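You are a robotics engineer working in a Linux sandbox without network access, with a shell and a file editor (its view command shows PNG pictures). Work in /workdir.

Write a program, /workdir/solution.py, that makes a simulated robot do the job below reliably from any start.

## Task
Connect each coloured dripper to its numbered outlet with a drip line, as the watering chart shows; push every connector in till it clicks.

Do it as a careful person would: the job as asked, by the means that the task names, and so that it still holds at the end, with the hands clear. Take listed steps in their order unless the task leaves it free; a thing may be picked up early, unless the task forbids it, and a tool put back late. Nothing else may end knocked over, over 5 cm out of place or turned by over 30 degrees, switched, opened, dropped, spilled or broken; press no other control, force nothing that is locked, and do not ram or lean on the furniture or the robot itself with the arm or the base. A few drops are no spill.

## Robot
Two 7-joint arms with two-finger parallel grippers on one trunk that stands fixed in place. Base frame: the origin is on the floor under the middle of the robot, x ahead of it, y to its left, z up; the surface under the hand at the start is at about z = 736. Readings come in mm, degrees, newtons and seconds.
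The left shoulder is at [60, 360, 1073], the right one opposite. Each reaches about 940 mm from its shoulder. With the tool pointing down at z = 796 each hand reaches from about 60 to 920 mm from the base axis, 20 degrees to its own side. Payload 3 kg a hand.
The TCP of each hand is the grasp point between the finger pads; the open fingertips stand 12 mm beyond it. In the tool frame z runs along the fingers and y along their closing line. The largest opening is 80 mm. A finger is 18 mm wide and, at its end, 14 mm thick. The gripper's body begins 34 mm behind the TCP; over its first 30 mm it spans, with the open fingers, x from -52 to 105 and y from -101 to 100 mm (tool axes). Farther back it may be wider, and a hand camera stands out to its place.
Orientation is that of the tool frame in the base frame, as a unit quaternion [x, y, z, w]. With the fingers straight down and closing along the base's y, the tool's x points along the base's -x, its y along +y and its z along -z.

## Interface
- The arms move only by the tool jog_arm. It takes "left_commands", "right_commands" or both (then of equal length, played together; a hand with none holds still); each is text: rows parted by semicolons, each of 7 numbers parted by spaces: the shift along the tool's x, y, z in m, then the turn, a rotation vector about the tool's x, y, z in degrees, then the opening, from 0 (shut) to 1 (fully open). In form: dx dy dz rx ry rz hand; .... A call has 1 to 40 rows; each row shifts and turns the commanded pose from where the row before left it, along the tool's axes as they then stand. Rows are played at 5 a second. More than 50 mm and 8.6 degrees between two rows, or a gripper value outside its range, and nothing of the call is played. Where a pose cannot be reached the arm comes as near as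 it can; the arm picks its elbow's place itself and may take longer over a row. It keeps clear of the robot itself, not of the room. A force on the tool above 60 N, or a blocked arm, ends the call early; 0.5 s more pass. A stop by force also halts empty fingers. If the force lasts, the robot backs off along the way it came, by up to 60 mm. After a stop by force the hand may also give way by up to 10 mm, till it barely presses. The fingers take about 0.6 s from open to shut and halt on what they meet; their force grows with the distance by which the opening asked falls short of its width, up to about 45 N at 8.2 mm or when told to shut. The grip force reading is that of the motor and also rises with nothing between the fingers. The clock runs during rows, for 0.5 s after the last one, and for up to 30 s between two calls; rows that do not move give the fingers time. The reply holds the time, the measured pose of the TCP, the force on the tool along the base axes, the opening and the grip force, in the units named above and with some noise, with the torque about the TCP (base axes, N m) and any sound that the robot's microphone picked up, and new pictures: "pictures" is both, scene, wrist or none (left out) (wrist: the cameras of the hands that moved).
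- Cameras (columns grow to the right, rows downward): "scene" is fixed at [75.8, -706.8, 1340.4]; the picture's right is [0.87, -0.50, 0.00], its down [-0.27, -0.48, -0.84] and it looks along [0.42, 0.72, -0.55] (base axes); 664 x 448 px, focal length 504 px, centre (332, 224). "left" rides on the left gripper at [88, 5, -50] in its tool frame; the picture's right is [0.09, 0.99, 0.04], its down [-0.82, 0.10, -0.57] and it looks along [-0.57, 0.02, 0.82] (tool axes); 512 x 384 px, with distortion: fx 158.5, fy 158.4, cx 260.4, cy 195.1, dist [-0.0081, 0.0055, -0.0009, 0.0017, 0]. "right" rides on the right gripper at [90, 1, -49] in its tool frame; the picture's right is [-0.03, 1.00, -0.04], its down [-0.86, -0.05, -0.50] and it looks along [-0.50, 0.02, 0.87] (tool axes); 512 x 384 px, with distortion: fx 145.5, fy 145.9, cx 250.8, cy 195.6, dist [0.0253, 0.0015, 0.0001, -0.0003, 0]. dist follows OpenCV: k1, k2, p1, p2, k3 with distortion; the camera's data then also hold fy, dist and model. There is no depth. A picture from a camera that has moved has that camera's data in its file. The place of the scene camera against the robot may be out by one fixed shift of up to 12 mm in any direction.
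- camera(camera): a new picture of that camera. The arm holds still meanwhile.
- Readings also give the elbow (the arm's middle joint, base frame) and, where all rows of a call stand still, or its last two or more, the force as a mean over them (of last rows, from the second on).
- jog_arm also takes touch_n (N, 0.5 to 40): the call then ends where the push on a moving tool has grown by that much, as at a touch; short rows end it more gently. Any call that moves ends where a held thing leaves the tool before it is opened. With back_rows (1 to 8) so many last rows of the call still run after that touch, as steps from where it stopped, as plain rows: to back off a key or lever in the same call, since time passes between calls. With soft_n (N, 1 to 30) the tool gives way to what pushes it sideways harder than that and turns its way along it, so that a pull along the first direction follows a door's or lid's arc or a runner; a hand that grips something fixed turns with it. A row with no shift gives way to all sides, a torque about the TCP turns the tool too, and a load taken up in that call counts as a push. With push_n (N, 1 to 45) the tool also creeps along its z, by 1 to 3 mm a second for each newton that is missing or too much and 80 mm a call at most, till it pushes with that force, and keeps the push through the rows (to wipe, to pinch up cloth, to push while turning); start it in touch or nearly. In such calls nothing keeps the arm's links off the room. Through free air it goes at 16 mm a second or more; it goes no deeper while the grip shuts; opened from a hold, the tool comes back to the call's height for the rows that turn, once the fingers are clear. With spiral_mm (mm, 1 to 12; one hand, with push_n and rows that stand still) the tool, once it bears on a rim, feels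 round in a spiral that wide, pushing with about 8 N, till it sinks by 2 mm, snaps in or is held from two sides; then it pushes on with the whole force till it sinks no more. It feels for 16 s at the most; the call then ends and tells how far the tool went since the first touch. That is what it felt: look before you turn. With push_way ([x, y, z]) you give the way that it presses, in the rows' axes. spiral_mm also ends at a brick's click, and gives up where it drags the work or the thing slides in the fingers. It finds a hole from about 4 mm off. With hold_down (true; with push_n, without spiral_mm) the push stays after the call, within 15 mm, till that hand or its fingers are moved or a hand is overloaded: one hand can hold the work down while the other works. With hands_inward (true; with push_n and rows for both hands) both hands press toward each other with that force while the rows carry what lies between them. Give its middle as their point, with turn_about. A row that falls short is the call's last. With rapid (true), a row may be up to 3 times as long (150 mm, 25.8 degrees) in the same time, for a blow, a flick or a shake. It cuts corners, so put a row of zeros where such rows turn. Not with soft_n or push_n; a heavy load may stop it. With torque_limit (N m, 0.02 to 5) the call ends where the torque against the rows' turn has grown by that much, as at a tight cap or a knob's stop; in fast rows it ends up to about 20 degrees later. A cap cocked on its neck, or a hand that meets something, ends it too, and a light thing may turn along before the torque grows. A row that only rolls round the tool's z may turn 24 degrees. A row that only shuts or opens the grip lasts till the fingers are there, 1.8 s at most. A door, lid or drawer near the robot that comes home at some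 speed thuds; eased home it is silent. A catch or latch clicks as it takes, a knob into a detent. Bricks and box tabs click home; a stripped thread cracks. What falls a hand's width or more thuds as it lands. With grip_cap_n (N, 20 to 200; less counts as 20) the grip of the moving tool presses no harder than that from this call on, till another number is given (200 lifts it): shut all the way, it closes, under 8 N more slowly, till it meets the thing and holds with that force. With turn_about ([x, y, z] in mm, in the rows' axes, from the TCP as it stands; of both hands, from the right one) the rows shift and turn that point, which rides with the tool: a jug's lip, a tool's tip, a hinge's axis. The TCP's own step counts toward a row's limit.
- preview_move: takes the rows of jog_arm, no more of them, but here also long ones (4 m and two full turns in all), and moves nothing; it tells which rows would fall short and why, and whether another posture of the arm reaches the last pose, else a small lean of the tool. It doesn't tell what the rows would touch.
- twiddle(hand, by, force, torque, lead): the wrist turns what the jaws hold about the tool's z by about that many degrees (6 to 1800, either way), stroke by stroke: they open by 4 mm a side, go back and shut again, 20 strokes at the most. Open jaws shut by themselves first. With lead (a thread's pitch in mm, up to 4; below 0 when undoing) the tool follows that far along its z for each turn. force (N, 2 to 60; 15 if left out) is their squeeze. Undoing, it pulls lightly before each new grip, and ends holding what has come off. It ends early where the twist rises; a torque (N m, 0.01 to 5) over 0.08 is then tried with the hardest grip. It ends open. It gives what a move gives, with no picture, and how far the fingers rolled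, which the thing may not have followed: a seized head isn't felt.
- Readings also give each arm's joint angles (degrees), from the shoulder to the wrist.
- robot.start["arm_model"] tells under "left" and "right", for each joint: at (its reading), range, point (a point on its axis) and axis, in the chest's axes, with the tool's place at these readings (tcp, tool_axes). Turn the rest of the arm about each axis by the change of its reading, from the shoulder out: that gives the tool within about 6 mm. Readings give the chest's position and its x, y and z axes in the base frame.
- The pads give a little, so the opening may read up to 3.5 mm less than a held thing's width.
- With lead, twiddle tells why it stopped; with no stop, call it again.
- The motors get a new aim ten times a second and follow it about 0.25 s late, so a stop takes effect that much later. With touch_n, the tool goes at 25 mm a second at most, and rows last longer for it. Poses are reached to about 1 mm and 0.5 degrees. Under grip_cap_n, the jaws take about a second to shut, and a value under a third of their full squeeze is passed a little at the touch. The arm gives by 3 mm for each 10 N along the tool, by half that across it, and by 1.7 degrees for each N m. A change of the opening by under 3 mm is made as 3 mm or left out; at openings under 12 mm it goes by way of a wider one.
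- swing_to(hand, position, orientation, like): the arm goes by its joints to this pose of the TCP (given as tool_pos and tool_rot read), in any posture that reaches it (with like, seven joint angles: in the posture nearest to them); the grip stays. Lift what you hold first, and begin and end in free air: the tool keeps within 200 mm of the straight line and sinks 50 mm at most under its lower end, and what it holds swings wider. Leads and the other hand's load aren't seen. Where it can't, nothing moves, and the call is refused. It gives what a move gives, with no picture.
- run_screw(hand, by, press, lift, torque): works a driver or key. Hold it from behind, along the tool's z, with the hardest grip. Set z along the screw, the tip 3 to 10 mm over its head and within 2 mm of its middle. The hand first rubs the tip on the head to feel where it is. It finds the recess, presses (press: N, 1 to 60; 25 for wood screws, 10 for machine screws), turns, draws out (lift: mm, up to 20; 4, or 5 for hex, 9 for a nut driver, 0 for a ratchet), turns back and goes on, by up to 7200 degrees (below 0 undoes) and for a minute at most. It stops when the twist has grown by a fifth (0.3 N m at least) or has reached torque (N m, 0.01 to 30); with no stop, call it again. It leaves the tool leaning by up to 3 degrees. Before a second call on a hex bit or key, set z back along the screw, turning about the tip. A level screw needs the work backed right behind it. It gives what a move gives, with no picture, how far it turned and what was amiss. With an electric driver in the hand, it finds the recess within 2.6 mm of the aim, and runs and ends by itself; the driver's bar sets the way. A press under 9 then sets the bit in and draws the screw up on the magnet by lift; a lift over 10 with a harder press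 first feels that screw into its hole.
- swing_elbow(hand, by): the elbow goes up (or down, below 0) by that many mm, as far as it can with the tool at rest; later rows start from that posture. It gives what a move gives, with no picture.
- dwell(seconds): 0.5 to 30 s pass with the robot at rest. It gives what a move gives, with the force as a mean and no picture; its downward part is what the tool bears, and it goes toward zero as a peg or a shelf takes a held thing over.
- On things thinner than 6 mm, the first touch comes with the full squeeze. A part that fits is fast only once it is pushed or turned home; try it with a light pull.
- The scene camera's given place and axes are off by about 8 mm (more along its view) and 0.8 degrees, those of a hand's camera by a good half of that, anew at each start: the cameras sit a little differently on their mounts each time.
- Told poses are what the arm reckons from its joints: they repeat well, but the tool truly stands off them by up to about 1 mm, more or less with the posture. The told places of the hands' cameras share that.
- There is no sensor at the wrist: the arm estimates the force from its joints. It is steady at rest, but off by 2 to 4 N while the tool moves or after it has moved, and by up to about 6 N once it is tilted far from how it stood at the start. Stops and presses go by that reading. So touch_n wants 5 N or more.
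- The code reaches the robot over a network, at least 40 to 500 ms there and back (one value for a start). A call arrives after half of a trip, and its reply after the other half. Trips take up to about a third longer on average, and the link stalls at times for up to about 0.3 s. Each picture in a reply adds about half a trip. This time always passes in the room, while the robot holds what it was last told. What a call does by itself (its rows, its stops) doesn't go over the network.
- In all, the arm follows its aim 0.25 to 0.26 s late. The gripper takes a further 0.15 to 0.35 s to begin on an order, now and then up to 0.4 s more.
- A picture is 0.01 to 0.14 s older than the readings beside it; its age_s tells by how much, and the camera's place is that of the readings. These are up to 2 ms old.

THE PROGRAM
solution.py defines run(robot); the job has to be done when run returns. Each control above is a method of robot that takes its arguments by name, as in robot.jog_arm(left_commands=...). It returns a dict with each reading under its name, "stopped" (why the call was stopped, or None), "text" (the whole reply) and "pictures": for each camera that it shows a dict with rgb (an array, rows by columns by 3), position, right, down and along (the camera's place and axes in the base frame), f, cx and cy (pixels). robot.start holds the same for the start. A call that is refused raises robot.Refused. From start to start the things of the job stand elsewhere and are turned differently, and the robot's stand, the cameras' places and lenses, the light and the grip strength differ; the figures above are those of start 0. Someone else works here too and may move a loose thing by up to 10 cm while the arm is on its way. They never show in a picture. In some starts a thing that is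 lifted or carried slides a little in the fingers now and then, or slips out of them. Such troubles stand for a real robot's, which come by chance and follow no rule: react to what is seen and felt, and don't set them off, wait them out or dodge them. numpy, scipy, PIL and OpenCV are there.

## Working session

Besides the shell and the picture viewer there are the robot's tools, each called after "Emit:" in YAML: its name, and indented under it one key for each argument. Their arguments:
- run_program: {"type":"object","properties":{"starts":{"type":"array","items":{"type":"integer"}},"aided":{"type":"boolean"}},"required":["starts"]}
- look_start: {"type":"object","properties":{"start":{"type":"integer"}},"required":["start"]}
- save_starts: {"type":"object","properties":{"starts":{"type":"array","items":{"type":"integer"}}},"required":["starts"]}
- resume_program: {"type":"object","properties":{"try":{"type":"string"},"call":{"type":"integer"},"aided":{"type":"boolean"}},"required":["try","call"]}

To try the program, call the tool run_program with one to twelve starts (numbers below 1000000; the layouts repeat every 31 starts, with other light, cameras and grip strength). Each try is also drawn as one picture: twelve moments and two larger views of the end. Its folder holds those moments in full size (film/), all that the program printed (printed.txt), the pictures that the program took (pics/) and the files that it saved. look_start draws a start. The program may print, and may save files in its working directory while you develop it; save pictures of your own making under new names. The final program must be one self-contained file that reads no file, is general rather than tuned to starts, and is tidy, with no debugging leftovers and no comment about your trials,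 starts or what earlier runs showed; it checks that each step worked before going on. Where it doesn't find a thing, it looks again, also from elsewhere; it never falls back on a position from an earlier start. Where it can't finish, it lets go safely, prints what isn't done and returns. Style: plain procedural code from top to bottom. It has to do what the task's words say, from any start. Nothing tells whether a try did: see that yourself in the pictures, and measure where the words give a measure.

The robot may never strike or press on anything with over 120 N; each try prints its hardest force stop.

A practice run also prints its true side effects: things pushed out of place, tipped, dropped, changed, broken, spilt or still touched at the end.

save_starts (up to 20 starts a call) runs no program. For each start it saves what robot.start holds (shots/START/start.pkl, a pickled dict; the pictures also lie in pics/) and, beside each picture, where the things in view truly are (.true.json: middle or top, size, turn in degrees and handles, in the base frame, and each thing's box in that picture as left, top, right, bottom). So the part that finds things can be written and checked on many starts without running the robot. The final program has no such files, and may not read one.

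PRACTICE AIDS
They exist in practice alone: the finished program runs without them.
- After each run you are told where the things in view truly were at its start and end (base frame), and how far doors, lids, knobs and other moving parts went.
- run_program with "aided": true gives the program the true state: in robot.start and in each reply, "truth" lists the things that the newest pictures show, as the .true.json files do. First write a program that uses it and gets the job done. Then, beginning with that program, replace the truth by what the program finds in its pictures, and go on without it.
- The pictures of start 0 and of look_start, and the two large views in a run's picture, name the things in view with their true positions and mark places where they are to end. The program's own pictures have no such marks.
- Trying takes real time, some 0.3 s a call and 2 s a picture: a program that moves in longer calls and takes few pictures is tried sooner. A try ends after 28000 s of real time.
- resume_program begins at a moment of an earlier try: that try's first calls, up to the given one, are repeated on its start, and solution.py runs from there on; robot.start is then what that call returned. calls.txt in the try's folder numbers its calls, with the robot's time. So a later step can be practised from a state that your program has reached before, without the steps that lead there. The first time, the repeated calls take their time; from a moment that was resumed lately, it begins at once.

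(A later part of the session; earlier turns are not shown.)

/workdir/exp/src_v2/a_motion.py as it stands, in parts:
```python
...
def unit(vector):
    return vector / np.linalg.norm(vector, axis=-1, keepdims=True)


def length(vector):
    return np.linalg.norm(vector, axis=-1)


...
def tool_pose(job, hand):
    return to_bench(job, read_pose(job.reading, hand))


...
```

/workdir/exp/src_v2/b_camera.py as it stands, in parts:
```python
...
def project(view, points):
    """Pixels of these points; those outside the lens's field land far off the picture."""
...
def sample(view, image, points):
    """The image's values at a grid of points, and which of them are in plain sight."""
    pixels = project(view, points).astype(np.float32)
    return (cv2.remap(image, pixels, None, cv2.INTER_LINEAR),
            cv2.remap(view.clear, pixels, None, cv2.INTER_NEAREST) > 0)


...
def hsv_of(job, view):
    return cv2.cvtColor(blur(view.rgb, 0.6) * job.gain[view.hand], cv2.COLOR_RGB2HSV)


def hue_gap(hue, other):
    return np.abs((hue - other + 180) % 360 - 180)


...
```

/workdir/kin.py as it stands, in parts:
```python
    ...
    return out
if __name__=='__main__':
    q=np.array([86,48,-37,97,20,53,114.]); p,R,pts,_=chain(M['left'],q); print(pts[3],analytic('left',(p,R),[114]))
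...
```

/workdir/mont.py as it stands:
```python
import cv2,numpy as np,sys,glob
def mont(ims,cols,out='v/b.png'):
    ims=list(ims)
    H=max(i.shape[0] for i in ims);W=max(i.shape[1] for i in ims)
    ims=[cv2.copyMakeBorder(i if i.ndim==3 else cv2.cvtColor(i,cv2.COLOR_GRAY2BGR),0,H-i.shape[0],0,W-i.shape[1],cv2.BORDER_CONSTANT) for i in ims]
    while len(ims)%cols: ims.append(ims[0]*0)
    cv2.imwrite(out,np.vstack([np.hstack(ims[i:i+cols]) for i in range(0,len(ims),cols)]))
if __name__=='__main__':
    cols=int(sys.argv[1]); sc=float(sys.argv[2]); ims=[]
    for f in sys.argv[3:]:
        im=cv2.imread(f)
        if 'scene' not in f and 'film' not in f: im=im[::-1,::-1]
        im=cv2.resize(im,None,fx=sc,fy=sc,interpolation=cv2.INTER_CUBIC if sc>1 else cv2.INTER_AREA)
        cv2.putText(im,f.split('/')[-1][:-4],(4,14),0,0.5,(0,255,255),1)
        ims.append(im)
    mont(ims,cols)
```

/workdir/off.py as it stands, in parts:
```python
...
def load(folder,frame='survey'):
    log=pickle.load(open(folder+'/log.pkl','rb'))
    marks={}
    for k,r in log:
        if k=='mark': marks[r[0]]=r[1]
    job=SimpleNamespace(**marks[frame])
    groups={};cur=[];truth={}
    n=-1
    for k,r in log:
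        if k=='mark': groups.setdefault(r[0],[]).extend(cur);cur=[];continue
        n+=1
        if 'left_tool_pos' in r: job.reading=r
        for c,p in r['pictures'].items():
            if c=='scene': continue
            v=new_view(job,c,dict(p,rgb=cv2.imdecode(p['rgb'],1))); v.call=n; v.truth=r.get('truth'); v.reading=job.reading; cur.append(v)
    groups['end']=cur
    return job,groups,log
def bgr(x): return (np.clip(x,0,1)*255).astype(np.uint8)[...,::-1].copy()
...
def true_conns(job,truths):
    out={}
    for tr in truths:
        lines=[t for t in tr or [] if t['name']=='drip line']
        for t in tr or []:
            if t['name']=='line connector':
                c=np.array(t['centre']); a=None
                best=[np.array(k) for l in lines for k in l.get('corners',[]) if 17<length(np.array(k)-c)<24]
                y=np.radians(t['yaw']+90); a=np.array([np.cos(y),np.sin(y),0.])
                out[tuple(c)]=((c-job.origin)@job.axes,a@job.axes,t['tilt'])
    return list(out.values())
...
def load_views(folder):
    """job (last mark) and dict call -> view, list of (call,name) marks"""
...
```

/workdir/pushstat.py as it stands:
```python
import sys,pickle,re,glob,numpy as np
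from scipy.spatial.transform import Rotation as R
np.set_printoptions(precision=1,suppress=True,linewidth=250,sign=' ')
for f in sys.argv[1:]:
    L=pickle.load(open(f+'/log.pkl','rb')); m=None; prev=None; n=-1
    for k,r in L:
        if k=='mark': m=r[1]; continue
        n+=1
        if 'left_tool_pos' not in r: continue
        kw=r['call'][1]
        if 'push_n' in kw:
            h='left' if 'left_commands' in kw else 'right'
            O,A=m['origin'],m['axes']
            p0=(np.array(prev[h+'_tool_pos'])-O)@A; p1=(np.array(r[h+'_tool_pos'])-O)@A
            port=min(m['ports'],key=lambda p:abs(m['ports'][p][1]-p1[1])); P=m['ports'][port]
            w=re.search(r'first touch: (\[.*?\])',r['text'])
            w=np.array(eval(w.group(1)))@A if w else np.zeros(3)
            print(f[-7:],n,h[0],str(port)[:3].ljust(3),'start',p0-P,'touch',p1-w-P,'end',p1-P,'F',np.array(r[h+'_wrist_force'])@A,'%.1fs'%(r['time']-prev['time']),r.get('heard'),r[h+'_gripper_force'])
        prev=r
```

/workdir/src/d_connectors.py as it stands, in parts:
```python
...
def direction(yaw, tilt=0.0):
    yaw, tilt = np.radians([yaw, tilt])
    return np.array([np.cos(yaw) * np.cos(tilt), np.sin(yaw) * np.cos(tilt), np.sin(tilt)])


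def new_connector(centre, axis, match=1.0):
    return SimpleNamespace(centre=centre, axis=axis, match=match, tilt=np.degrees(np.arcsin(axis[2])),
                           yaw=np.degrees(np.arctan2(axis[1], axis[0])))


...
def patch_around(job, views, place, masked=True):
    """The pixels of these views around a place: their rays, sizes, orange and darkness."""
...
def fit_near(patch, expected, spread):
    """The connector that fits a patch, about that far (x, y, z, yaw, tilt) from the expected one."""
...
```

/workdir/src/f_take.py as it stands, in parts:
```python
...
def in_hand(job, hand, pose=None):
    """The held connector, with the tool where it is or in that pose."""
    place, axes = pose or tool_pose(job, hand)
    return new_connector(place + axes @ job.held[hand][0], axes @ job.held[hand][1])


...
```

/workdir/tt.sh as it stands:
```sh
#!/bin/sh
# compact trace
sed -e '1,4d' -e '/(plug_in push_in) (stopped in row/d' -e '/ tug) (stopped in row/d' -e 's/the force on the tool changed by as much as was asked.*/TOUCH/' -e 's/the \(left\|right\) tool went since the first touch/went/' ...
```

```bash
cd /workdir; ./tt.sh runs/015_start44 170 | grep -vE "ranked|parked|  shut|  down|laid" | awk -F'[# ]' '$2>=85 && $2<=300'
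```

```text
#88 t222.9 survey left ([-255 -71 7 -108 90] [-138 70 7 92 89])
#91 t231.0 grasp left [-137.7 70.7 6.8 90.9 -1.5 91.7] crowded 0 pitch 15 (TRUE [-1. 1.3 1.4])
#94 t237.1 .. (take grasp) (stopped in row 6 (left hand): TOUCH
#94 t237.1 down [-0.3 -0.4 0.8] [-0.9 -0. 1.6] [ 99. 48. -51. 132. 50. 40. 109.]
#96 t239.7 shut 14.70 29.60
#101 t253.1 tug left True 494.96 ([ 0.4 -1.3 0.5] [-1.8 -0.1 -0.2])
#106 t276.5 in hand left [0.1 0.7 0.9] 0.05 0.35 0.91 14.70 (TRUE [-0.7 -0.8 1.3])
#109 t284.7 .. (plug_in push) (went: [13.5, 2.2, -1.1] heard: snap stopped in row 14 (left hand): it sank and bears again, or is held from two sides
#109 t284.7 pushed [-12.6 386. 46. ] [-5.8 0.7 5. ] 14.70
#112 t290.5 seen in red [-2.1 -0.6 -0. ] 0.86 (TRUE [ 0.3 -0.6 0.7])
#119 t301.3 in hand right [ 0.1 -0.6 1.2] -1.03 1.42 0.88 15.00 (TRUE [1.5 0.5 0.2])
#122 t322.9 .. (plug_in push) (went: [1.2, 2.2, -0.5])
#122 t322.9 pushed [-27.3 43.8 47.2] [-8.7 -2.6 -2.7] 15.00
#123 t325.7 pulled [-31.8 42.7 49.5] False
#125 t327.1 in hand right [-0.2 0.3 1.9] 0.29 8.28 0.93 15.00 (TRUE [ 0.5 0.5 -0.6])
#128 t338.5 .. (plug_in push) (went: [16.1, 1.3, -4.0] stopped in row 14 (right hand): it sank and bears again, or is held from two sides
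#128 t338.5 pushed [-10.7 39.5 41.8] [-5.1 -3.6 1.9] 15.00
#129 t340.5 .. (plug_in resists_pull) (stopped in row 6 (right hand): TOUCH
#129 t340.5 pulled [-10.8 39.5 41.8] True
#130 t344.2 .. (plug_in push) (stopped in row 14 (right hand): the force on the tool passed its limit at 64 N (the readings are fro)
#130 t344.2 pushed [-10.5 40.3 40.9] [-6.9 -2.9 3.4] 15.00
#133 t349.9 seen in 2 [-9.2 -0.4 -0.1] 0.90 (TRUE [ 2.4 0.3 -3.2])
#139 t361.5 seen in 2 [-9.4 -0.5 -0.1] 0.90 (TRUE [ 1.6 0.5 -3.2])
#145 t373.5 seen in 2 [-10.3 -0.1 -0.1] 0.90 (TRUE [ 2.5 0.1 -4.2])
#150 t383.0 ===== yellow
#155 t391.3 survey right ([-257 -71 8 -106 89] [-105 -168 8 -62 90] [ -85 -250 8 -91 91] [ -56 -380 8 -74 90])
#158 t403.0 grasp right [-257.4 -71.2 8.1 -105.3 -2.1 91.3] crowded 1 pitch 15 (TRUE [-0.1 0.1 0. ])
#161 t409.3 down [0.2 0.2 0. ] [-0.4 -3.9 0.1] [128. 62. -64. 141. 73. 54. 100.]
#162 t410.8 shut 14.70 30.00
#165 t421.4 spot [-134. 151.6 4. ] room 39.00 worth 32.46
#181 t486.1 survey left ([-44 155 7 99 90] [-131 156 7 87 89] [-100 289 7 92 90] [-120 338 8 68 89])
#184 t494.6 grasp left [-130.5 156.4 6.9 86.4 -2.1 91.9] crowded 0 pitch 15 (TRUE [-0.9 0.5 1.3])
#187 t500.7 .. (take grasp) (stopped in row 6 (left hand): TOUCH
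#187 t500.7 down [0.2 0.2 0.5] [-1.7 0.7 1. ] [ 86. 36. -44. 144. 42. 25. 102.]
#189 t503.4 shut 14.70 30.20
#194 t516.6 tug left True 497.02 ([-0.3 -3.1 1.1] [-2.3 0.6 1.5])
#199 t533.1 in hand left [0.1 0.2 0.8] 0.73 0.17 0.91 14.70 (TRUE [-0.8 -0.5 1.1])
#202 t541.8 .. (plug_in push) (went: [13.4, 1.7, 0.1] heard: snap stopped in row 14 (left hand): it sank and bears again, or is held from two sides
#202 t541.8 pushed [-12. 285.2 47.2] [-4.8 0.5 2.2] 14.70
#205 t548.0 seen in yellow [-2. -0.5 -0. ] 0.86 (TRUE [ 0.3 -0.7 0.4])
#212 t559.9 in hand right [ 0.2 -0.2 0.1] -0.87 -2.11 0.85 14.70 (TRUE [ 1.5 0.7 -0.2])
#215 t574.2 .. (plug_in push) (went: [2.1, -7.7, -6.7])
#215 t574.2 pushed [-28.6 -46.7 43.9] [-12.5 -1. 7.5] 14.70
#216 t576.9 pulled [-32.2 -47.2 42.6] False
#218 t578.3 in hand right [ 0. -0. 0.9] 0.12 2.36 0.91 14.70 (TRUE [ 0.7 0.8 -0. ])
#221 t591.9 .. (plug_in push) (went: [17.4, 2.3, -3.0] stopped in row 14 (right hand): it sank and bears again, or is held from two sides
#221 t591.9 pushed [-10.8 -40.3 46.7] [-8.3 -2.1 2.2] 14.70
#222 t594.6 pulled [-17.6 -40.4 46.3] False
#224 t596.1 in hand right [-0.6 -0.2 -1.1] 0.79 9.73 0.85 14.70 (TRUE [-9.3 1.2 2.8])
#227 t611.0 .. (plug_in push) (went: [6.9, 0.0, -5.2] stopped in row 14 (right hand): it sank and bears again, or is held from two sides
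#227 t611.0 pushed [-10.3 -40. 46.6] [-10.5 -4.4 3.4] 14.70
#228 t613.7 pulled [-16.6 -39.9 45.2] False
#229 t615.2 MISHAP yellow the connector did not go into port 4
#239 t639.8 survey right ([-149 -39 8 -33 92] [-104 -168 8 -63 91])
#242 t646.1 grasp right [-148.4 -39.2 8.6 -33. -3. 91.2] crowded 2 pitch 15 (TRUE [ 0.9 0.1 -0.4])
#245 t652.1 down [-0.1 -0.2 -0.2] [-2.1 -2.1 2.2] [ 74. 33. -25. 137. 10. 9. 66.]
#246 t653.6 shut 14.40 30.00
#247 t656.1 spot [-181. -147.7 4. ] room 45.00 worth 33.65
#249 t664.9 .. (set_aside lower_and_release) (stopped in row 12 (right hand): TOUCH
#256 t676.3 survey right ([-182 -152 8 -65 90] [ -85 -251 8 -91 92] [-104 -168 8 -63 90])
#259 t684.1 grasp right [-181.9 -151.8 7.8 -61.8 -1.9 89.2] crowded 0 pitch 15 (TRUE [-0. -0.2 0.3])
#262 t690.3 down [ 0.5 -0.2 -0.5] [ 0.2 -0.2 0.6] [ 68. 28. -29. 149. 2. 7. 92.]
#263 t691.8 shut 15.00 30.40
#268 t705.9 tug right True 498.63 ([-1. 1.1 -0.4] [-0.3 1.9 0.3])
#271 t714.5 in hand right [0.2 0.2 0.3] -1.30 -2.76 0.86 15.00 (TRUE [ 1.3 0.1 -0.2])
#274 t726.5 .. (plug_in push) (went: [15.9, 2.0, -5.4] stopped in row 14 (right hand): it sank and bears again, or is held from two sides
#274 t726.5 pushed [-12.3 -40.1 42.6] [-7.8 -2.9 2.9] 15.00
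#275 t728.7 .. (plug_in resists_pull) (stopped in row 7 (right hand): TOUCH
#275 t728.7 pulled [-12.6 -40.2 42.5] True
#276 t732.2 pushed [-12. -40.1 42.5] [-44. -9. 12.8] 15.00
#279 t738.5 seen in 4 [-8.2 -0.5 -0.1] 0.89 (TRUE [ 2.9 0.2 -3.2])
#285 t750.1 seen in 4 [-7.8 -0.2 -0.1] 0.88 (TRUE [ 2.5 -0.1 -4.2])
#291 t761.9 seen in 4 [-8.1 -0.2 -0.1] 0.89 (TRUE [ 2.8 -0.1 -4.2])
#296 t770.8 ===== blue
```

```bash
cd /workdir && for s in 44 36 43 47 39; do head -4 runs/015_start$s/trace.txt | cut -c1-420; done;  for s in 0 5 9 13 19 20; do head -3 runs/014_start$s/trace.txt | cut -c1-420 | sed 's/  */ /g'; done; python3 pushstat.py runs/015_start44 | head -24
```

```text
#8 t18.2 mount left [ 0.9  0.4  1.4  0.1  0.2  0.3 -5.1] 2716 0.40
#8 t18.2 mount right [ 2.4  3.6  7.4 -0.4  0.4  0.2 -3.2] 3196 0.25
#13 t33.1 ports [572.8  36.3 735.9] ([  0.  386.6  39.5] [  0.  286.1  39.8] [  0.  185.8  40.1] [ 0.  80.3 40.4] [ 0.  40.5 40.5] [ 0.   0.  40.4] [  0.  -39.7  40.5] [  0.  -79.9  40.3] [   0.  -185.    40.3] [   0.  -285.1   40.2])
#16 t39.8 chart {-1: np.float64(0.04931853174357521), 4: np.float64(0.25449519155124406)} (0 1 2 3) [-20.7  -1.3 -35.6]
#8 t18.9 mount left [ 1.7  0.6 -4.7 -0.1  0.3  0.3  0.1] 3500 0.24
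#8 t18.9 mount right [  0.1   2.5 -10.    0.    0.1  -0.   -1.3] 3636 0.25
#13 t32.6 ports [554.7 -44.2 739.4] ([  0.  385.9  39.4] [  0.  285.3  39.4] [  0.  185.4  39.1] [ 0.  80.2 39.1] [ 0.  40.  39.1] [ 0.   0.  38.8] [  0.  -39.9  38.9] [  0. -80.  39.] [   0.  -184.8   39.1] [   0.  -284.7   39.2])
#16 t39.7 chart {-1: np.float64(0.04358027573334088), 4: np.float64(0.24226730451320724)} (0 1 2 3) [-18.8   2.2 -33.2]
#8 t19.0 mount left [ 0.4  0.7 -3.1  0.2 -0.2  0.3 -7.4] 3242 0.27
#8 t19.0 mount right [ 2.9  2.3  3.7  0.5 -0.1 -0.2 -7.4] 3248 0.29
#13 t34.7 ports [569.6  57.5 732.6] ([ -0.  385.8  39.7] [ -0.  285.8  39.7] [ -0.  185.7  39.9] [ 0.  80.4 40. ] [-0.  40.2 39.7] [ 0.   0.  39.8] [ -0.  -39.9  39.9] [ -0.  -80.   39.8] [   0.  -184.9   39.8] [  -0.  -284.8   39.8])
#16 t41.4 chart {-1: np.float64(0.07327446871528365), 4: np.float64(0.31722700008724497)} (0 1 2 3) [-20.8  -0.3 -35.8]
#8 t22.3 mount left [ 1.2  2.6  0.2 -0.2  0.1  0.2  6.8] 2616 0.20
#8 t22.3 mount right [ 3.3  1.8 -3.8 -0.3  0.2 -0.   7.2] 3034 0.20
#13 t36.3 ports [643.5 -70.  747. ] ([ -0.  385.   39.5] [  0.  285.1  39.6] [  0.  185.   39.5] [ 0.  79.9 39.6] [ 0.  40.1 39.7] [ 0.   0.  39.6] [  0.  -39.9  39.8] [ -0.  -79.9  39.7] [  -0.  -184.9   39.7] [  -0.  -285.    39.8])
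#16 t43.9 chart {-1: np.float64(0.16292786014203378), 4: np.float64(0.29317767170925974)} (0 1 2 3) [-21.6  -0.4 -37.3]
#8 t18.2 mount left [ 3.9 -4.5 2.2 -0.4 -0. 0.2 -3.7] 3354 0.26
#8 t18.2 mount right [-0.3 -0.5 9.1 0.1 -0. -0.1 -3.3] 3546 0.30
#13 t30.4 ports [601.4 -36.5 736.5] ([ 0. 384.7 39.6] [ 0. 284.8 39.7] [ 0. 185. 39.6] [ 0. 80.1 39.7] [-0. 40.1 39.7] [ 0. 0. 39.7] [ -0. -40.1 39.7] [ 0. -80.1 39.8] [ 0. -185.2 39.8] [ 0. -285.2 39.8])
#8 t17.7 mount left [ 6.1 6.5 2.4 0.4 -0.7 0.2 -0.4] 3004 0.37
#8 t17.7 mount right [ 0.9 3.9 -10.7 -0. 0.1 0.1 -1.3] 3260 0.20
#13 t30.8 ports [554.1 -43.2 739.2] ([ -0. 384.8 38.9] [ 0. 284.6 39.1] [ -0. 184.7 39.4] [-0. 80. 39.3] [-0. 40. 39.2] [ 0. 0. 39.1] [ -0. -40. 39.] [ -0. -79.9 38.9] [ 0. -184.6 39. ] [ -0. -284.1 39.1])
#8 t19.2 mount left [ 3.1 1.8 2.3 0.2 -0.4 -0.3 -5.3] 3400 0.49
#8 t19.2 mount right [-1.6 -3.2 6.5 0.5 -0.3 -0.5 -6. ] 3174 0.22
#13 t31.5 ports [705.9 -57.1 734.4] ([ 0. 385.9 38.8] [ 0. 285.3 38.9] [ 0. 185.2 38.9] [ 0. 80.4 38.9] [ 0. 40. 39.] [ 0. 0. 39.] [ 0. -40. 38.8] [ 0. -80.1 38.7] [ 0. -185.5 38.6] [ 0. -286.1 38.7])
#8 t20.2 mount left [ 4.1 0. -0.1 -0.2 0.1 -0.1 -2.6] 3442 0.23
#8 t20.2 mount right [-3.8 2.2 1.9 -0.3 0.3 0.1 -3. ] 3410 0.25
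#13 t36.0 ports [571.9 36.2 737.2] ([ -0. 384.4 39. ] [ -0. 284.5 38.9] [ -0. 184.8 38.8] [-0. 79.9 39. ] [-0. 39.9 39. ] [ 0. 0. 38.9] [ -0. -40. 38.9] [ -0. -79.9 39. ] [ -0. -184.9 38.9] [ -0. -284.9 39.1])
#8 t18.1 mount left [-0.4 1.7 7.3 -0.1 0.4 0. -4.8] 2810 0.21
#8 t18.1 mount right [ -3.6 -1. -14.9 0. 0.3 0.2 -5.5] 3890 0.23
#13 t30.1 ports [559.7 92.9 734.9] ([ 0. 386.1 39.7] [ 0. 285.7 39.9] [ 0. 185.5 39.8] [-0. 80.3 39.8] [ 0. 40.2 39.8] [ 0. 0. 39.7] [ 0. -40.1 39.6] [ 0. -80.4 39.7] [ -0. -185.4 39.6] [ 0. -285.5 39.6])
#8 t19.2 mount left [ 0.3 2.6 1.6 0. 0.5 -0.1 -3.5] 3334 0.22
#8 t19.2 mount right [-0.7 4.4 -2.8 0.4 0.4 0.4 -2.4] 3712 0.25
#13 t34.5 ports [497.7 -68.2 737.1] ([ 0. 385.9 38.8] [ -0. 285.6 38.6] [ 0. 185.6 38.8] [ 0. 80.2 38.9] [ 0. 40.1 39.2] [ 0. 0. 39.1] [ 0. -40. 39.1] [ 0. -80.4 39.2] [ 0. -185.5 39. ] [ 0. -286. 39.])
start44 109 l red start [-33.4  -0.7   8.5] touch [-26.3  -0.5   7.7] end [-12.6  -0.6   6.6] F [-5.8  0.7  5. ] 4.5s snap 30.0
start44 122 r 2   start [-32.5   0.7   7.2] touch [-28.8   1.3   7.3] end [-27.3   3.3   6.8] F [-8.7 -2.6 -2.7] 17.5s None 30.2
start44 128 r 2   start [-31.1   0.5   6.2] touch [-26.7   0.5   5.4] end [-10.7  -0.9   1.4] F [-5.1 -3.6  1.9] 7.8s None 30.2
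start44 130 r 2   start [-10.8  -0.9   1.4] touch [-10.5  -0.2   0.5] end [-10.5  -0.2   0.5] F [-6.9 -2.9  3.4] 3.7s None 29.9
start44 202 l yel start [-32.8  -0.2   8.4] touch [-25.5  -0.2   7.3] end [-12.   -0.8   7.4] F [-4.8  0.5  2.2] 4.9s snap 29.8
start44 215 r 4   start [-34.1   0.7  10.2] touch [-29.4   1.   10.2] end [-28.6  -7.    3.5] F [-12.5  -1.    7.5] 10.5s None 30.1
start44 221 r 4   start [-33.6  -0.2   9.2] touch [-28.3   0.1   9.3] end [-10.8  -0.6   6.3] F [-8.3 -2.1  2.2] 9.5s None 29.5
start44 227 r 4   start [-31.1   0.8  12.1] touch [-17.1   0.9  11.4] end [-10.3  -0.2   6.2] F [-10.5  -4.4   3.4] 11.0s None 30.4
start44 274 r 4   start [-33.   -0.3   7.6] touch [-28.3   0.3   7.6] end [-12.3  -0.4   2.2] F [-7.8 -2.9  2.9] 8.2s None 30.2
start44 276 r 4   start [-12.6  -0.4   2.1] touch [-12.   -0.3   2.1] end [-12.   -0.3   2.1] F [-44.   -9.   12.8] 3.5s None 30.0
start44 349 l blu start [-32.6  -0.    7.9] touch [-27.4  -0.4   8.5] end [-11.9  -0.7   5.8] F [-6.5  1.   4.1] 8.0s snap 29.8
start44 362 r 5   start [-34.    0.6   9.5] touch [-29.1  -0.    9.1] end [-27.8  -3.1   7.3] F [-9.5 -1.9  4.6] 17.5s None 30.3
start44 368 r 5   start [-32.8  -0.1   7.3] touch [-27.5   0.    7.4] end [-25.8   6.8   5.4] F [-11.7  -1.5  -0.1] 17.7s None 30.2
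start44 433 r 5   start [-33.7  -0.5   8.4] touch [-28.4  -0.1   8.5] end [-12.1  -0.3   3.3] F [-6.1 -0.2  4.1] 8.2s None 30.4
start44 435 r 5   start [-12.2  -0.3   3.3] touch [-12.   -0.2   3.4] end [-12.   -0.2   3.4] F [-45.4  -8.5  15.3] 3.5s None 29.6
start44 443 r 5   start [-43.8   0.9   8.3] touch [-40.5   3.6   9.3] end [-40.5   3.6   9.3] F [-44.   -0.2   9.3] 3.5s None 20.7
start44 504 r 1   start [-33.5  -0.5   9.1] touch [-29.3   0.1   8.6] end [-27.8   0.6  11.3] F [-9.2 -0.9 -2.3] 17.5s None 29.5
start44 510 r 1   start [-32.3   0.2   6.7] touch [-27.3   0.6   7.6] end [-25.7  -0.2   4.5] F [-11.3  -4.3   5.3] 17.5s None 30.2
start44 556 r 1   start [-33.4  -0.2  10.9] touch [-29.8   0.5  10.1] end [-12.   -0.3   7.3] F [-7.6 -3.6  4.1] 8.0s None 30.3
start44 562 r 1   start [-30.6   0.   12.2] touch [-18.7   0.6  11.2] end [-11.1  -0.4   7.7] F [-7.4 -3.3  5.4] 7.6s None 30.0
start44 607 r 1   start [-33.4   0.1   8.2] touch [-29.8   0.4   8.3] end [-28.5  -1.9  10.1] F [-9.3  1.8  3.4] 17.5s None 30.2
start44 613 r 1   start [-32.8  -0.4   6.4] touch [-28.2   0.8   6.8] end [-26.1  -0.    1.5] F [-11.4  -6.3   2.2] 17.5s None 30.2head: cannot open 'runs/015_start43/trace.txt' for reading: No such file or directory
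```

```bash
cd /workdir && cat > inh.py <<'E'
from off import *
for f in sys.argv[1:]:
    job,V,marks,R=load_views(f)
    for i,(n,name,m) in enumerate(marks):
        if name!='inhand': continue
        v=V[n]; h=v.hand; j=SimpleNamespace(**m); k=n
        while 'left_tool_pos' not in R[k]: k-=1
        j.reading=R[k]
        e=in_hand(j,h); patch=patch_around(job,[v],e.centre,masked=False)
        c=fit_near(patch,e,np.array([0.8,1,2,2,4]))
        T=[t for t in v.truth or [] if t['name']=='line connector' and length((np.array(t['centre'])-job.origin)@job.axes-c.centre)<20]
        if not T: continue
        t=T[0]; tc=(np.array(t['centre'])-job.origin)@job.axes
        ks=[(np.array(k)-job.origin)@job.axes for l in v.truth if l['name']=='drip line' for k in l.get('corners',[])]
        ks=[k for k in ks if 15<length(k-tc)<26]
        print(f[-7:],n,h[0],'rel',tc-tool_pose(j,h)[0],'err',c.centre-tc,'tilt exp %.1f fit %.1f true'%(e.tilt,c.tilt),t['tilt'],[k-tc for k in ks],'%.2f'%c.match)
E
python3 inh.py runs/015_start44 runs/015_start47 runs/015_start36; python3 - <<'E'
from off import *
job,V,marks,R=load_views('runs/015_start44')
print([t for t in V[119].truth if t['name']!='potted aster'][:3])
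E
```

```text
start44 106 l rel [ 4.5 -0.4 -6.8] err [ 0.7  0.8 -1.3] tilt exp -0.1 fit 0.3 true 91 [array([-20.4,  -0.6,  -1. ])] 0.91
start44 119 r rel [ 6.4 -0.1 -6.1] err [-1.5 -0.5 -0.2] tilt exp -0.2 fit 1.2 true 100 [array([-20.2,   0.4,  -4. ])] 0.88
start44 125 r rel [ 5.   0.3 -5.2] err [-0.5 -0.5  0.6] tilt exp -0.1 fit 8.2 true 107 [array([-20.2,   0.4,  -6. ])] 0.93
start44 199 l rel [ 3.8  0.1 -6.6] err [ 0.8  0.5 -1.1] tilt exp 0.0 fit 0.2 true 91 [array([-21.4,  -0.4,  -1. ])] 0.91
start44 212 r rel [  5.8   0.5 -10.2] err [-0.5 -0.9  0.2] tilt exp -0.0 fit -2.1 true 93 [array([-20.2,   0.4,  -1. ])] 0.85
start44 218 r rel [ 6.3  0.2 -8.9] err [-0.7 -0.8  0. ] tilt exp -0.0 fit 2.3 true 99 [array([-20.4,  -0.6,  -3. ])] 0.91
start44 224 r rel [-6.1  0.4 -8.1] err [ 9.3 -1.2 -2.8] tilt exp -9.2 fit 0.5 true 94 [array([-20.4,  -0.6,  -2. ])] 0.85
start44 271 r rel [ 5.9 -0.1 -6.9] err [-1.3 -0.1  0.2] tilt exp -0.1 fit -2.9 true 93 [array([-21.2,   0.6,  -1. ])] 0.86
start44 346 l rel [ 2.9  0.  -6.9] err [ 1.6  0.7 -1.5] tilt exp -0.1 fit -2.4 true 91 [array([-20.2,   0.4,   0. ])] 0.87
start44 359 r rel [ 6.1  0.8 -8.4] err [-1.5 -1.  -0.9] tilt exp -0.2 fit -5.1 true 93 [array([-21.4,  -0.4,  -1. ])] 0.84
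start44 365 r rel [ 6.   0.2 -5.6] err [-0.6 -0.8 -0.8] tilt exp 0.1 fit 4.5 true 108 [array([-19.2,   0.2,  -7. ])] 0.83
start44 371 r rel [ 4.   0.5 -6.2] err [ 0.6 -0.7  0.9] tilt exp 0.1 fit 10.3 true 110 [array([-19.4,  -0.8,  -7. ])] 0.92
start44 430 r rel [ 6.1 -0.  -7.2] err [-1.1  0.1 -0.6] tilt exp -0.0 fit -1.8 true 94 [array([-21.2,   0.6,  -2. ])] 0.85
start44 501 r rel [ 5.4  0.3 -7.7] err [-0.3 -0.1 -0.4] tilt exp 0.2 fit -1.9 true 95 [array([-20.2,   0.4,  -2. ])] 0.84
start44 507 r rel [ 5.4  0.5 -6. ] err [-0.1 -0.7  0.9] tilt exp 0.1 fit 10.4 true 109 [array([-19.2,   0.2,  -7. ])] 0.89
start44 513 r rel [ 3.2  0.5 -6.9] err [ 0.7 -0.5  1.5] tilt exp 0.0 fit 7.6 true 109 [array([-19.2,   0.2,  -6. ])] 0.91
start44 553 r rel [  6.7   0.1 -11.3] err [-1.9 -0.3  1.3] tilt exp 0.2 fit -0.4 true 95 [array([-21.2,   0.6,  -1. ])] 0.86
start44 559 r rel [-3.9  0.5 -9.1] err [ 7.  -0.8 -1.9] tilt exp -7.1 fit 1.2 true 95 [array([-20.4,  -0.6,  -2. ])] 0.87
start44 565 r rel [-5.8  0.1 -9.4] err [ 7.6 -0.6 -2.5] tilt exp -3.4 fit 1.5 true 92 [array([-20.2,   0.4,   0. ])] 0.90
start44 604 r rel [ 6.6  0.4 -7.6] err [-1.6 -0.8 -0.6] tilt exp -0.2 fit -4.0 true 95 [array([-21.4,  -0.4,  -2. ])] 0.85
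start44 610 r rel [ 6.   0.3 -6. ] err [-0.6 -0.5  0.6] tilt exp 0.1 fit 7.2 true 108 [array([-20.2,   0.4,  -6. ])] 0.84
start44 616 r rel [ 3.8  0.1 -5.6] err [ 0.8 -0.2  1.2] tilt exp -0.0 fit 8.8 true 109 [array([-19.2,   0.2,  -7. ])] 0.91
start47 108 l rel [  5.5   0.1 -10.5] err [-0.2  0.3  0.9] tilt exp -0.1 fit 0.0 true 92 [array([-20.4,  -0.4,   0. ])] 0.89
start47 121 r rel [ 4.8  0.5 -7.8] err [-0.  -0.4  0.4] tilt exp -0.2 fit -1.4 true 92 [array([-20.4,  -0.4,  -1. ])] 0.90
start47 180 l rel [ 4.4 -0.4 -8.6] err [0.4 0.8 0.9] tilt exp -0.1 fit 1.8 true 94 [array([-20.2,   0.6,  -1. ])] 0.90
start47 193 r rel [ 5.1  0.4 -7.7] err [-0.7 -0.3  0.4] tilt exp -0.0 fit -1.0 true 92 [array([-20.2,   0.6,  -1. ])] 0.91
start47 281 l rel [ 4.2  0.4 -7.3] err [0.2 0.2 1.1] tilt exp 0.1 fit -0.5 true 91 [array([-21.4,  -0.2,   0. ])] 0.90
start47 294 r rel [ 6.4 -0.  -8.3] err [-1.6  0.2  1.8] tilt exp -0.3 fit 3.9 true 101 [array([-19.2,   0.4,  -4. ])] 0.93
start47 300 r rel [-6.2  0.1 -8.8] err [ 9.2 -0.  -2.1] tilt exp -5.6 fit 0.7 true 96 [array([-20.2,   0.6,  -2. ])] 0.86
start47 306 r rel [-7.8 -0.  -7.7] err [ 9.7  0.5 -4.6] tilt exp -2.1 fit 4.1 true 97 [array([-20.2,   0.6,  -3. ])] 0.86
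start47 367 r rel [ 5.9  0.2 -9.4] err [-1.2  0.2  0.3] tilt exp -0.2 fit -1.6 true 91 [array([-21.2,   0.7,  -1. ])] 0.90
start47 428 r rel [ 5.2  0.3 -8. ] err [-1.  -0.   0.8] tilt exp -0.2 fit -1.1 true 92 [array([-20.4,  -0.4,   0. ])] 0.91
start47 454 r rel [ 5.2  0.1 -8. ] err [-0.9  0.3  0.9] tilt exp -0.1 fit -0.2 true 93 [array([-20.2,   0.6,  -1. ])] 0.91
start47 515 r rel [ 5.1  0.3 -7.5] err [-0.5 -0.2 -0. ] tilt exp -0.1 fit -0.5 true 92 [array([-20.4,  -0.4,  -1. ])] 0.91
start47 541 r rel [ 5.5 -0.1 -8. ] err [-0.5  0.2  1.1] tilt exp -0.0 fit -0.5 true 92 [array([-20.2,   0.6,  -1. ])] 0.91
start47 547 r rel [-3.6 -0.4 -8.8] err [ 7.4  0.8 -1.5] tilt exp -6.0 fit 1.0 true 93 [array([-21.2,   0.7,   0. ])] 0.87
start47 553 r rel [-4.6  0.3 -8. ] err [ 7.7 -0.  -2.5] tilt exp -1.6 fit 2.2 true 91 [array([-20.4,  -0.4,   0. ])] 0.90
start47 600 r rel [ 5.   0.  -6.4] err [-0.3  0.2  0.2] tilt exp -0.1 fit -1.3 true 91 [array([-20.4,  -0.4,  -1. ])] 0.90
start36 106 l rel [ 4.   0.1 -8.9] err [ 0.3 -0.5  1.8] tilt exp 0.1 fit 2.7 true 92 [array([-21. ,   0.2,  -1. ])] 0.89
start36 119 r rel [ 4.4 -0.  -7.7] err [ 0.4 -0.4  0.4] tilt exp -0.1 fit -1.2 true 93 [array([-20. ,   0.3,  -1. ])] 0.92
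start36 181 l rel [ 5.7  0.5 -8.8] err [-0.2 -0.6  1.4] tilt exp 0.2 fit 0.9 true 91 [array([-21. ,   0.2,  -1. ])] 0.88
start36 194 r rel [ 5.5  0.9 -7.7] err [-0.4 -0.9  0.8] tilt exp 0.2 fit 0.0 true 95 [array([-21. ,  -0.8,  -2. ])] 0.92
start36 329 l rel [ 4.7  0.6 -8.4] err [ 0.2 -0.4  1.9] tilt exp 0.4 fit 0.4 true 92 [array([-20. ,   0.3,   0. ])] 0.89
start36 342 r rel [ 4.8  0.3 -8.1] err [-0.1 -0.7  1. ] tilt exp -0.0 fit -1.6 true 93 [array([-20. ,   0.3,  -1. ])] 0.91
start36 400 r rel [ 5.2  0.1 -8.4] err [-0.5 -0.5  0.7] tilt exp -0.2 fit -1.8 true 92 [array([-21. ,   0.2,  -1. ])] 0.92
start36 439 r rel [ 5.5  0.3 -7.3] err [-0.3 -0.2  0.9] tilt exp 0.1 fit -1.0 true 93 [array([-20. ,   0.3,  -1. ])] 0.92
start36 507 r rel [  5.3   0.7 -10.4] err [-0.5 -0.8  0.5] tilt exp -0.0 fit -2.5 true 92 [array([-21. ,   0.2,  -1. ])] 0.91
start36 533 r rel [ 5.4 -0.4 -8.7] err [-0.3 -0.1  1.2] tilt exp -0.1 fit -1.5 true 93 [array([-21. ,   0.2,  -1. ])] 0.91
[{'name': 'drip line', 'centre': [356.0, 192.0, 739.0], 'corners': [[333.0, -57.0, 744.0], [333.0, -57.0, 744.0], [367.0, 442.0, 744.0], [367.0, 442.0, 744.0]], 'top_z': 744.0}, {'name': 'line connector', 'centre': [369.0, 462.0, 744.0], 'size': [16.0, 16.0, 45.0], 'yaw': -3.0, 'tilt': 90, 'foot_top_z': [735.0, 753.0]}, {'name': 'line connector', 'centre': [331.0, -77.0, 744.0], 'size': [16.0, 16.0, 45.0], 'yaw': 174.0, 'tilt': 90, 'foot_top_z': [735.0, 753.0]}]
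```

```bash
cd /workdir && cat > inh2.py <<'E'
from off import *
def cases(folders):
    out=[]
    for f in folders:
        job,V,marks,R=load_views(f)
        for i,(n,name,m) in enumerate(marks):
            if name!='inhand': continue
            v=V[n]; h=v.hand; j=SimpleNamespace(**m); k=n
            j.views=None
            while 'left_tool_pos' not in R[k]: k-=1
            j.reading={a:b for a,b in R[k].items() if a!='pictures'}
            e=in_hand(j,h)
            T=[t for t in v.truth or [] if t['name']=='line connector' and length((np.array(t['centre'])-job.origin)@job.axes-e.centre)<20]
            if not T: continue
            t=T[0]; tc=(np.array(t['centre'])-job.origin)@job.axes
            ks=[(np.array(k)-job.origin)@job.axes for l in v.truth if l['name']=='drip line' for k in l.get('corners',[])]
            ks=[k for k in ks if 15<length(k-tc)<26]
            tilt=t['tilt']-90
            if ks and (ks[0]-tc)[2]*tilt>0: tilt=-tilt
            out.append((f[5:8]+'_'+f.split('start')[1]+f'#{n}',j,v,e,new_connector(tc,direction(e.yaw,tilt))))
    return out
if __name__=='__main__':
    C=cases([f'runs/015_start{s}' for s in (44,47,36,39)]+[f'runs/014_start{s}' for s in (0,5,9,19,20)])
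    pickle.dump(C,open('inhand.pkl','wb')); print(len(C))
    ims=[]
    for name,j,v,e,t in [C[i] for i in (0,1,2,4,6,9,22,27,28,30,40,41)]:
        p=project(v,t.centre)
        im=cv2.getRectSubPix(bgr(v.rgb),(72,84),(float(p[0]),float(p[1]-6)))[::-1,::-1]
        im=cv2.resize(im,None,fx=3.5,fy=3.5,interpolation=cv2.INTER_CUBIC)
        cv2.putText(im,f'{name} t{t.tilt:.0f}',(4,14),0,0.5,(0,255,255),1); ims.append(im)
    mont(ims,6)
E
python3 inh2.py
```

```text
86
```

View /workdir/v/b.png

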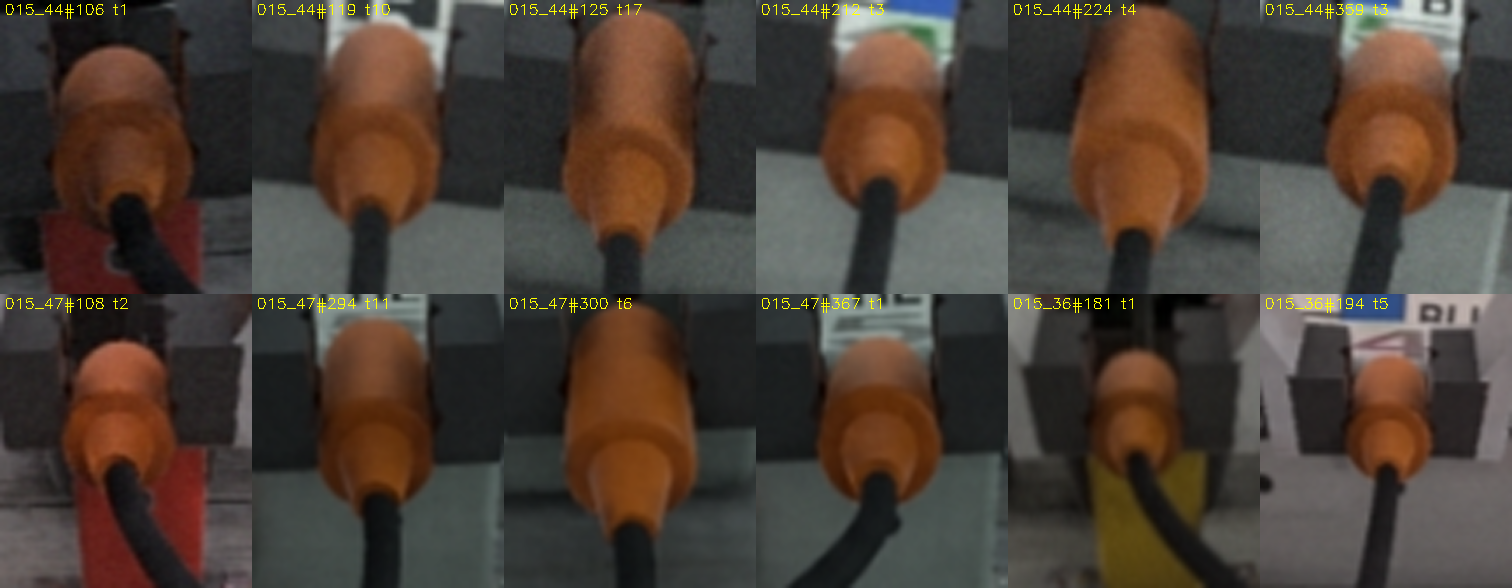

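```bash
cd /workdir && cat > inh3.py <<'E'
from off import *
C=pickle.load(open('inhand.pkl','rb'))
def orange2(job,view,least):
    hue, saturation, value = cv2.split(hsv_of(job, view))
    sure = (hue_gap(hue, 22) < 12) & (saturation > least) & (value > 0.18)
    chroma = saturation * value * (hue_gap(hue, 23) < 15)
    full = cv2.dilate(chroma * sure, np.ones((5, 5)))
    return np.clip((chroma / (full + 1e-6) - 0.15) / 0.65, 0, 1) * (full > 0)
def measure(j,v,e,h):
    place,axes=tool_pose(j,h); side=axes[:,1]
    centre=e.centre-side*((e.centre-place)@side); axis=unit(e.axis-side*(e.axis@side)); up=np.cross(axis,side)
    O=orange2(j,v,0.28)
    def reach(start,way):
        pts=start+np.arange(0,24,0.1)[:,None,None]*way+np.array([-.8,0,.8])[:,None]*np.cross(way,axis)
        pr=sample(v,O,pts)[0].mean(1)
        return 0.1*np.argmax(pr<0.5)
    top=reach(centre+12.5*axis-2*up,up)-2-8
    tail=13-reach(centre-22.5*axis+13*up,-up)-2.5
    back=centre-12.5*axis+(0.7*tail+0.3*top)*up
    return centre,axis,up,top,tail,reach(back,side),reach(back,-side)
rows=[]
for name,j,v,e,t in C:
    centre,axis,up,top,tail,a,b=measure(j,v,e,v.hand)
    c=new_connector(centre+(tail+(top-tail)*22.5/35)*up,unit(axis+(top-tail)/35*up))
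    tip=lambda c:c.centre+22.5*c.axis
    d=tip(c)-tip(t)
    rows.append(np.r_[d,c.tilt-t.tilt,a+b])
    print(name,v.hand[0],'tip',d,'tilt %.1f (%d) w %.1f %.1f'%(c.tilt-t.tilt,t.tilt,a+b,(a-b)/2),end='\n' if len(rows)%2==0 else ' | ')
r=np.array(rows); ok=np.abs(r[:,0])<4
print(r[ok].mean(0),r[ok].std(0))
E
python3 inh3.py | sed 's/  */ /g'
```

```text
015_44#106 l tip [ 0.5 0.3 -1. ] tilt 2.4 (1) w 15.8 0.6 | 015_44#119 r tip [-1.6 -0. -0.4] tilt -0.0 (10) w 15.2 -0.2
015_44#125 r tip [-0.2 0.1 -1.2] tilt -0.9 (17) w 15.5 -0.1 | 015_44#199 l tip [ 0.7 -0. -0.9] tilt 1.8 (1) w 15.8 0.6
015_44#212 r tip [-0.7 -0.5 0.3] tilt 0.6 (3) w 15.5 0.1 | 015_44#218 r tip [-0.8 0.1 0.1] tilt 1.2 (9) w 15.7 -0.1
015_44#224 r tip [ 9.2 -0.2 -2.7] tilt 4.7 (4) w 17.3 -0.6 | 015_44#271 r tip [-1.5 0.1 1.2] tilt 1.4 (3) w 15.7 0.0
015_44#346 l tip [ 1.4 -0. -0.8] tilt 1.5 (1) w 15.8 0.3 | 015_44#359 r tip [-1.7 -0.7 0.8] tilt 0.9 (3) w 15.8 -0.3
015_44#365 r tip [-0.5 0. -1. ] tilt -0.9 (18) w 15.6 -0.2 | 015_44#371 r tip [ 1. 0. -1.1] tilt -1.0 (20) w 15.4 -0.1
015_44#430 r tip [-1.3 -0.1 0.2] tilt 0.9 (4) w 15.6 0.0 | 015_44#501 r tip [-0.4 -0.4 -0. ] tilt -1.1 (5) w 15.7 -0.0
015_44#507 r tip [ 0.1 -0.6 0.3] tilt -0.4 (19) w 16.0 -0.4 | 015_44#513 r tip [ 0.8 -0.5 1.7] tilt 1.2 (19) w 15.9 -0.0
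015_44#553 r tip [-2.1 -0.1 1.1] tilt 0.6 (5) w 15.2 0.0 | 015_44#559 r tip [ 7. -0.3 -0.7] tilt 5.2 (5) w 17.3 -0.2
015_44#565 r tip [ 7.7 -0.1 -1.8] tilt 5.0 (2) w 17.3 -0.4 | 015_44#604 r tip [-1.8 -0.3 0.7] tilt 1.0 (5) w 15.6 -0.4
015_44#610 r tip [-0.5 -0.5 0.8] tilt -0.0 (18) w 15.8 0.0 | 015_44#616 r tip [ 1.2 -0.1 -1.2] tilt -1.9 (19) w 15.6 -0.1
015_47#108 l tip [-0.2 -0.1 0.9] tilt 0.9 (2) w 16.6 0.5 | 015_47#121 r tip [-0.2 -0.4 0.6] tilt 0.9 (2) w 15.6 0.4
015_47#180 l tip [0.4 0.3 1.2] tilt 2.6 (4) w 15.9 0.5 | 015_47#193 r tip [-0.9 -0.6 0.3] tilt 0.8 (2) w 15.4 0.2
015_47#281 l tip [ 0. -0.4 1.4] tilt 3.0 (1) w 16.0 0.7 | 015_47#294 r tip [-1.6 -0. 0.3] tilt -0.6 (11) w 14.7 0.4
015_47#300 r tip [ 9. -0.2 -2.8] tilt 4.5 (6) w 17.4 0.3 | 015_47#306 r tip [ 9.7 -0.1 -4.3] tilt 6.5 (7) w 17.6 0.6
015_47#367 r tip [-1.3 -0.2 0.5] tilt 1.6 (1) w 15.5 0.6 | 015_47#428 r tip [-1.1 -0.3 0.8] tilt 0.8 (2) w 15.6 0.5
015_47#454 r tip [-1.1 -0.1 0.8] tilt 1.6 (3) w 15.2 0.6 | 015_47#515 r tip [-0.6 -0.2 0.3] tilt 1.5 (2) w 15.8 0.4
015_47#541 r tip [-0.7 0.1 0.9] tilt 1.2 (2) w 15.3 0.4 | 015_47#547 r tip [ 6.2 0.6 -6.1] tilt -27.4 (3) w 13.4 0.7
015_47#553 r tip [ 7.8 -0.3 -0.9] tilt 5.5 (1) w 16.8 0.3 | 015_47#600 r tip [-0.5 -0.2 0.4] tilt 1.4 (1) w 15.8 0.3
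015_36#106 l tip [ 0.3 -0. 2.3] tilt 3.6 (2) w 16.6 -0.7 | 015_36#119 r tip [0.2 0.1 0.2] tilt 0.9 (3) w 15.8 -0.3
015_36#181 l tip [-0.3 -0.3 2. ] tilt 3.4 (1) w 15.8 -0.2 | 015_36#194 r tip [-0.6 -0.8 0. ] tilt 0.4 (5) w 15.4 0.0
015_36#329 l tip [-0.1 -0.5 1.9] tilt 2.5 (2) w 16.2 -0.3 | 015_36#342 r tip [-0.4 -0.4 0.7] tilt 0.7 (3) w 15.6 -0.3
015_36#400 r tip [-0.7 -0.1 0.4] tilt 0.7 (2) w 15.5 -0.5 | 015_36#439 r tip [-0.5 -0.5 0.6] tilt 1.4 (3) w 15.4 -0.1
015_36#507 r tip [-0.7 -0.6 0.4] tilt 1.2 (2) w 15.3 0.2 | 015_36#533 r tip [-0.6 0.3 0.9] tilt 1.2 (3) w 15.5 -0.5
015_39#98 l tip [-0.7 0. 0.5] tilt 1.8 (0) w 15.8 0.2 | 015_39#111 r tip [-0.9 -0.2 -0.6] tilt 0.7 (5) w 14.9 0.5
014_0#74 l tip [-2.4 -0.5 -2.5] tilt -20.2 (1) w 12.1 1.6 | 014_0#95 r tip [-0.9 -0.1 1. ] tilt 0.5 (2) w 15.6 -0.3
014_0#158 l tip [-0.3 -0.8 0.6] tilt 2.0 (5) w 16.0 0.6 | 014_0#172 r tip [-0.5 0.3 1.3] tilt 0.4 (2) w 15.5 0.1
014_0#235 l tip [ 2.4 -0.2 0.5] tilt 3.0 (6) w 15.9 -0.0 | 014_0#249 r tip [-0.4 0.1 0.6] tilt 0.4 (4) w 15.7 -0.4
014_5#74 l tip [-0.1 -0.9 0.4] tilt 1.4 (2) w 16.3 0.3 | 014_5#88 r tip [-1.2 0.2 0.2] tilt 1.0 (2) w 15.3 -0.0
014_5#180 l tip [ 0.4 -0.4 1.8] tilt 2.3 (1) w 16.1 0.2 | 014_5#194 r tip [-1.4 0.1 0.7] tilt 1.0 (2) w 15.1 -0.1
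014_5#267 l tip [ 0.2 -0.4 1.4] tilt 1.2 (1) w 15.8 0.3 | 014_5#281 r tip [-1.6 0.4 0.2] tilt 1.6 (1) w 15.6 0.3
014_5#370 l tip [0.1 0.5 0.7] tilt 0.7 (2) w 15.7 0.4 | 014_5#384 r tip [-1.5 0.6 1.2] tilt 1.1 (3) w 15.5 0.2
014_9#74 l tip [0.8 1. 0.7] tilt 2.3 (2) w 16.4 0.6 | 014_9#88 r tip [-1.1 -0.3 -3.4] tilt -17.1 (1) w 11.3 -0.8
014_9#148 l tip [0.5 0.9 0.6] tilt 2.9 (1) w 16.2 0.7 | 014_9#162 r tip [-1.1 -0.1 -3.9] tilt -22.6 (6) w 11.6 -1.0
014_9#261 l tip [0.6 1.4 0.9] tilt 2.0 (2) w 16.1 0.4 | 014_9#275 r tip [-0.8 0.2 -3.2] tilt -19.9 (4) w 11.3 -1.0
014_9#357 l tip [ 1. 0.8 -0.2] tilt 2.4 (1) w 15.9 0.4 | 014_9#371 r tip [-1.7 0.4 -3.8] tilt -20.3 (5) w 11.8 -0.7
014_9#499 l tip [2. 0.8 0.4] tilt 2.2 (-1) w 16.5 0.6 | 014_9#513 r tip [-1.2 0.4 0. ] tilt 0.6 (7) w 14.8 0.1
014_19#113 l tip [-0.5 0.4 -1.8] tilt -14.5 (-1) w 13.1 1.2 | 014_19#127 r tip [-0.8 -0.8 1. ] tilt 2.0 (1) w 15.4 0.1
014_19#187 l tip [ 0.1 -0.4 -1.8] tilt -15.0 (0) w 13.2 1.4 | 014_19#201 r tip [-2. -0.8 0.3] tilt 0.8 (5) w 15.3 0.0
014_19#261 l tip [-0.1 -0.2 -2.9] tilt -16.8 (1) w 13.0 1.4 | 014_19#275 r tip [-1.9 -0.7 1.1] tilt 0.8 (5) w 14.6 -0.1
014_19#352 l tip [-0.4 -0.1 1.3] tilt 1.8 (1) w 15.1 0.2 | 014_19#366 r tip [-1.1 -0.5 0.8] tilt 1.5 (2) w 15.1 0.1
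014_20#74 l tip [-1.7 -0.4 0.5] tilt 0.4 (3) w 15.9 -0.1 | 014_20#88 r tip [ 0.4 -0.7 0.7] tilt 0.2 (7) w 15.2 -0.4
014_20#161 l tip [-1.5 -0.3 -0.2] tilt 0.8 (2) w 15.9 -0.5 | 014_20#175 r tip [-1.1 -0.6 -0.4] tilt 0.0 (6) w 14.8 -0.4
[-0.5 -0.1 0.1 -0.9 15.3] [0.9 0.5 1.3 6. 1.1]
```

```bash
cd /workdir && cat > /tmp/a.py <<'E'
exec(open('inh3.py').read().split('rows=[]')[0])
ims=[];ims2=[]
for name,j,v,e,t in C:
    if name not in ('015_47#547','014_0#74','014_9#88','014_9#371','014_19#113','015_36#106'): continue
    p=project(v,t.centre)
    for L,src in ((ims,bgr(v.rgb)),(ims2,bgr(np.dstack([orange2(j,v,0.28)]*3)))):
        im=cv2.getRectSubPix(src,(72,84),(float(p[0]),float(p[1]-6)))[::-1,::-1]
        im=cv2.resize(im,None,fx=3.5,fy=3.5,interpolation=cv2.INTER_CUBIC)
        cv2.putText(im,f'{name} t{t.tilt:.0f}',(4,14),0,0.5,(0,255,255),1); L.append(im)
mont(ims+ims2,6)
E
PYTHONPATH=. python3 /tmp/a.py
```

```text
Traceback (most recent call last):
  File "/tmp/a.py", line 1, in <module>
    exec(open('inh3.py').read().split('rows=[]')[0])
    ~~~~^^^^^^^^^^^^^^^^^^^^^^^^^^^^^^^^^^^^^^^^^^^^
  File "<string>", line 1, in <module>
  File "/workdir/off.py", line 2, in <module>
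    import numpy as np, cv2
ModuleNotFoundError: No module named 'cv2'
```

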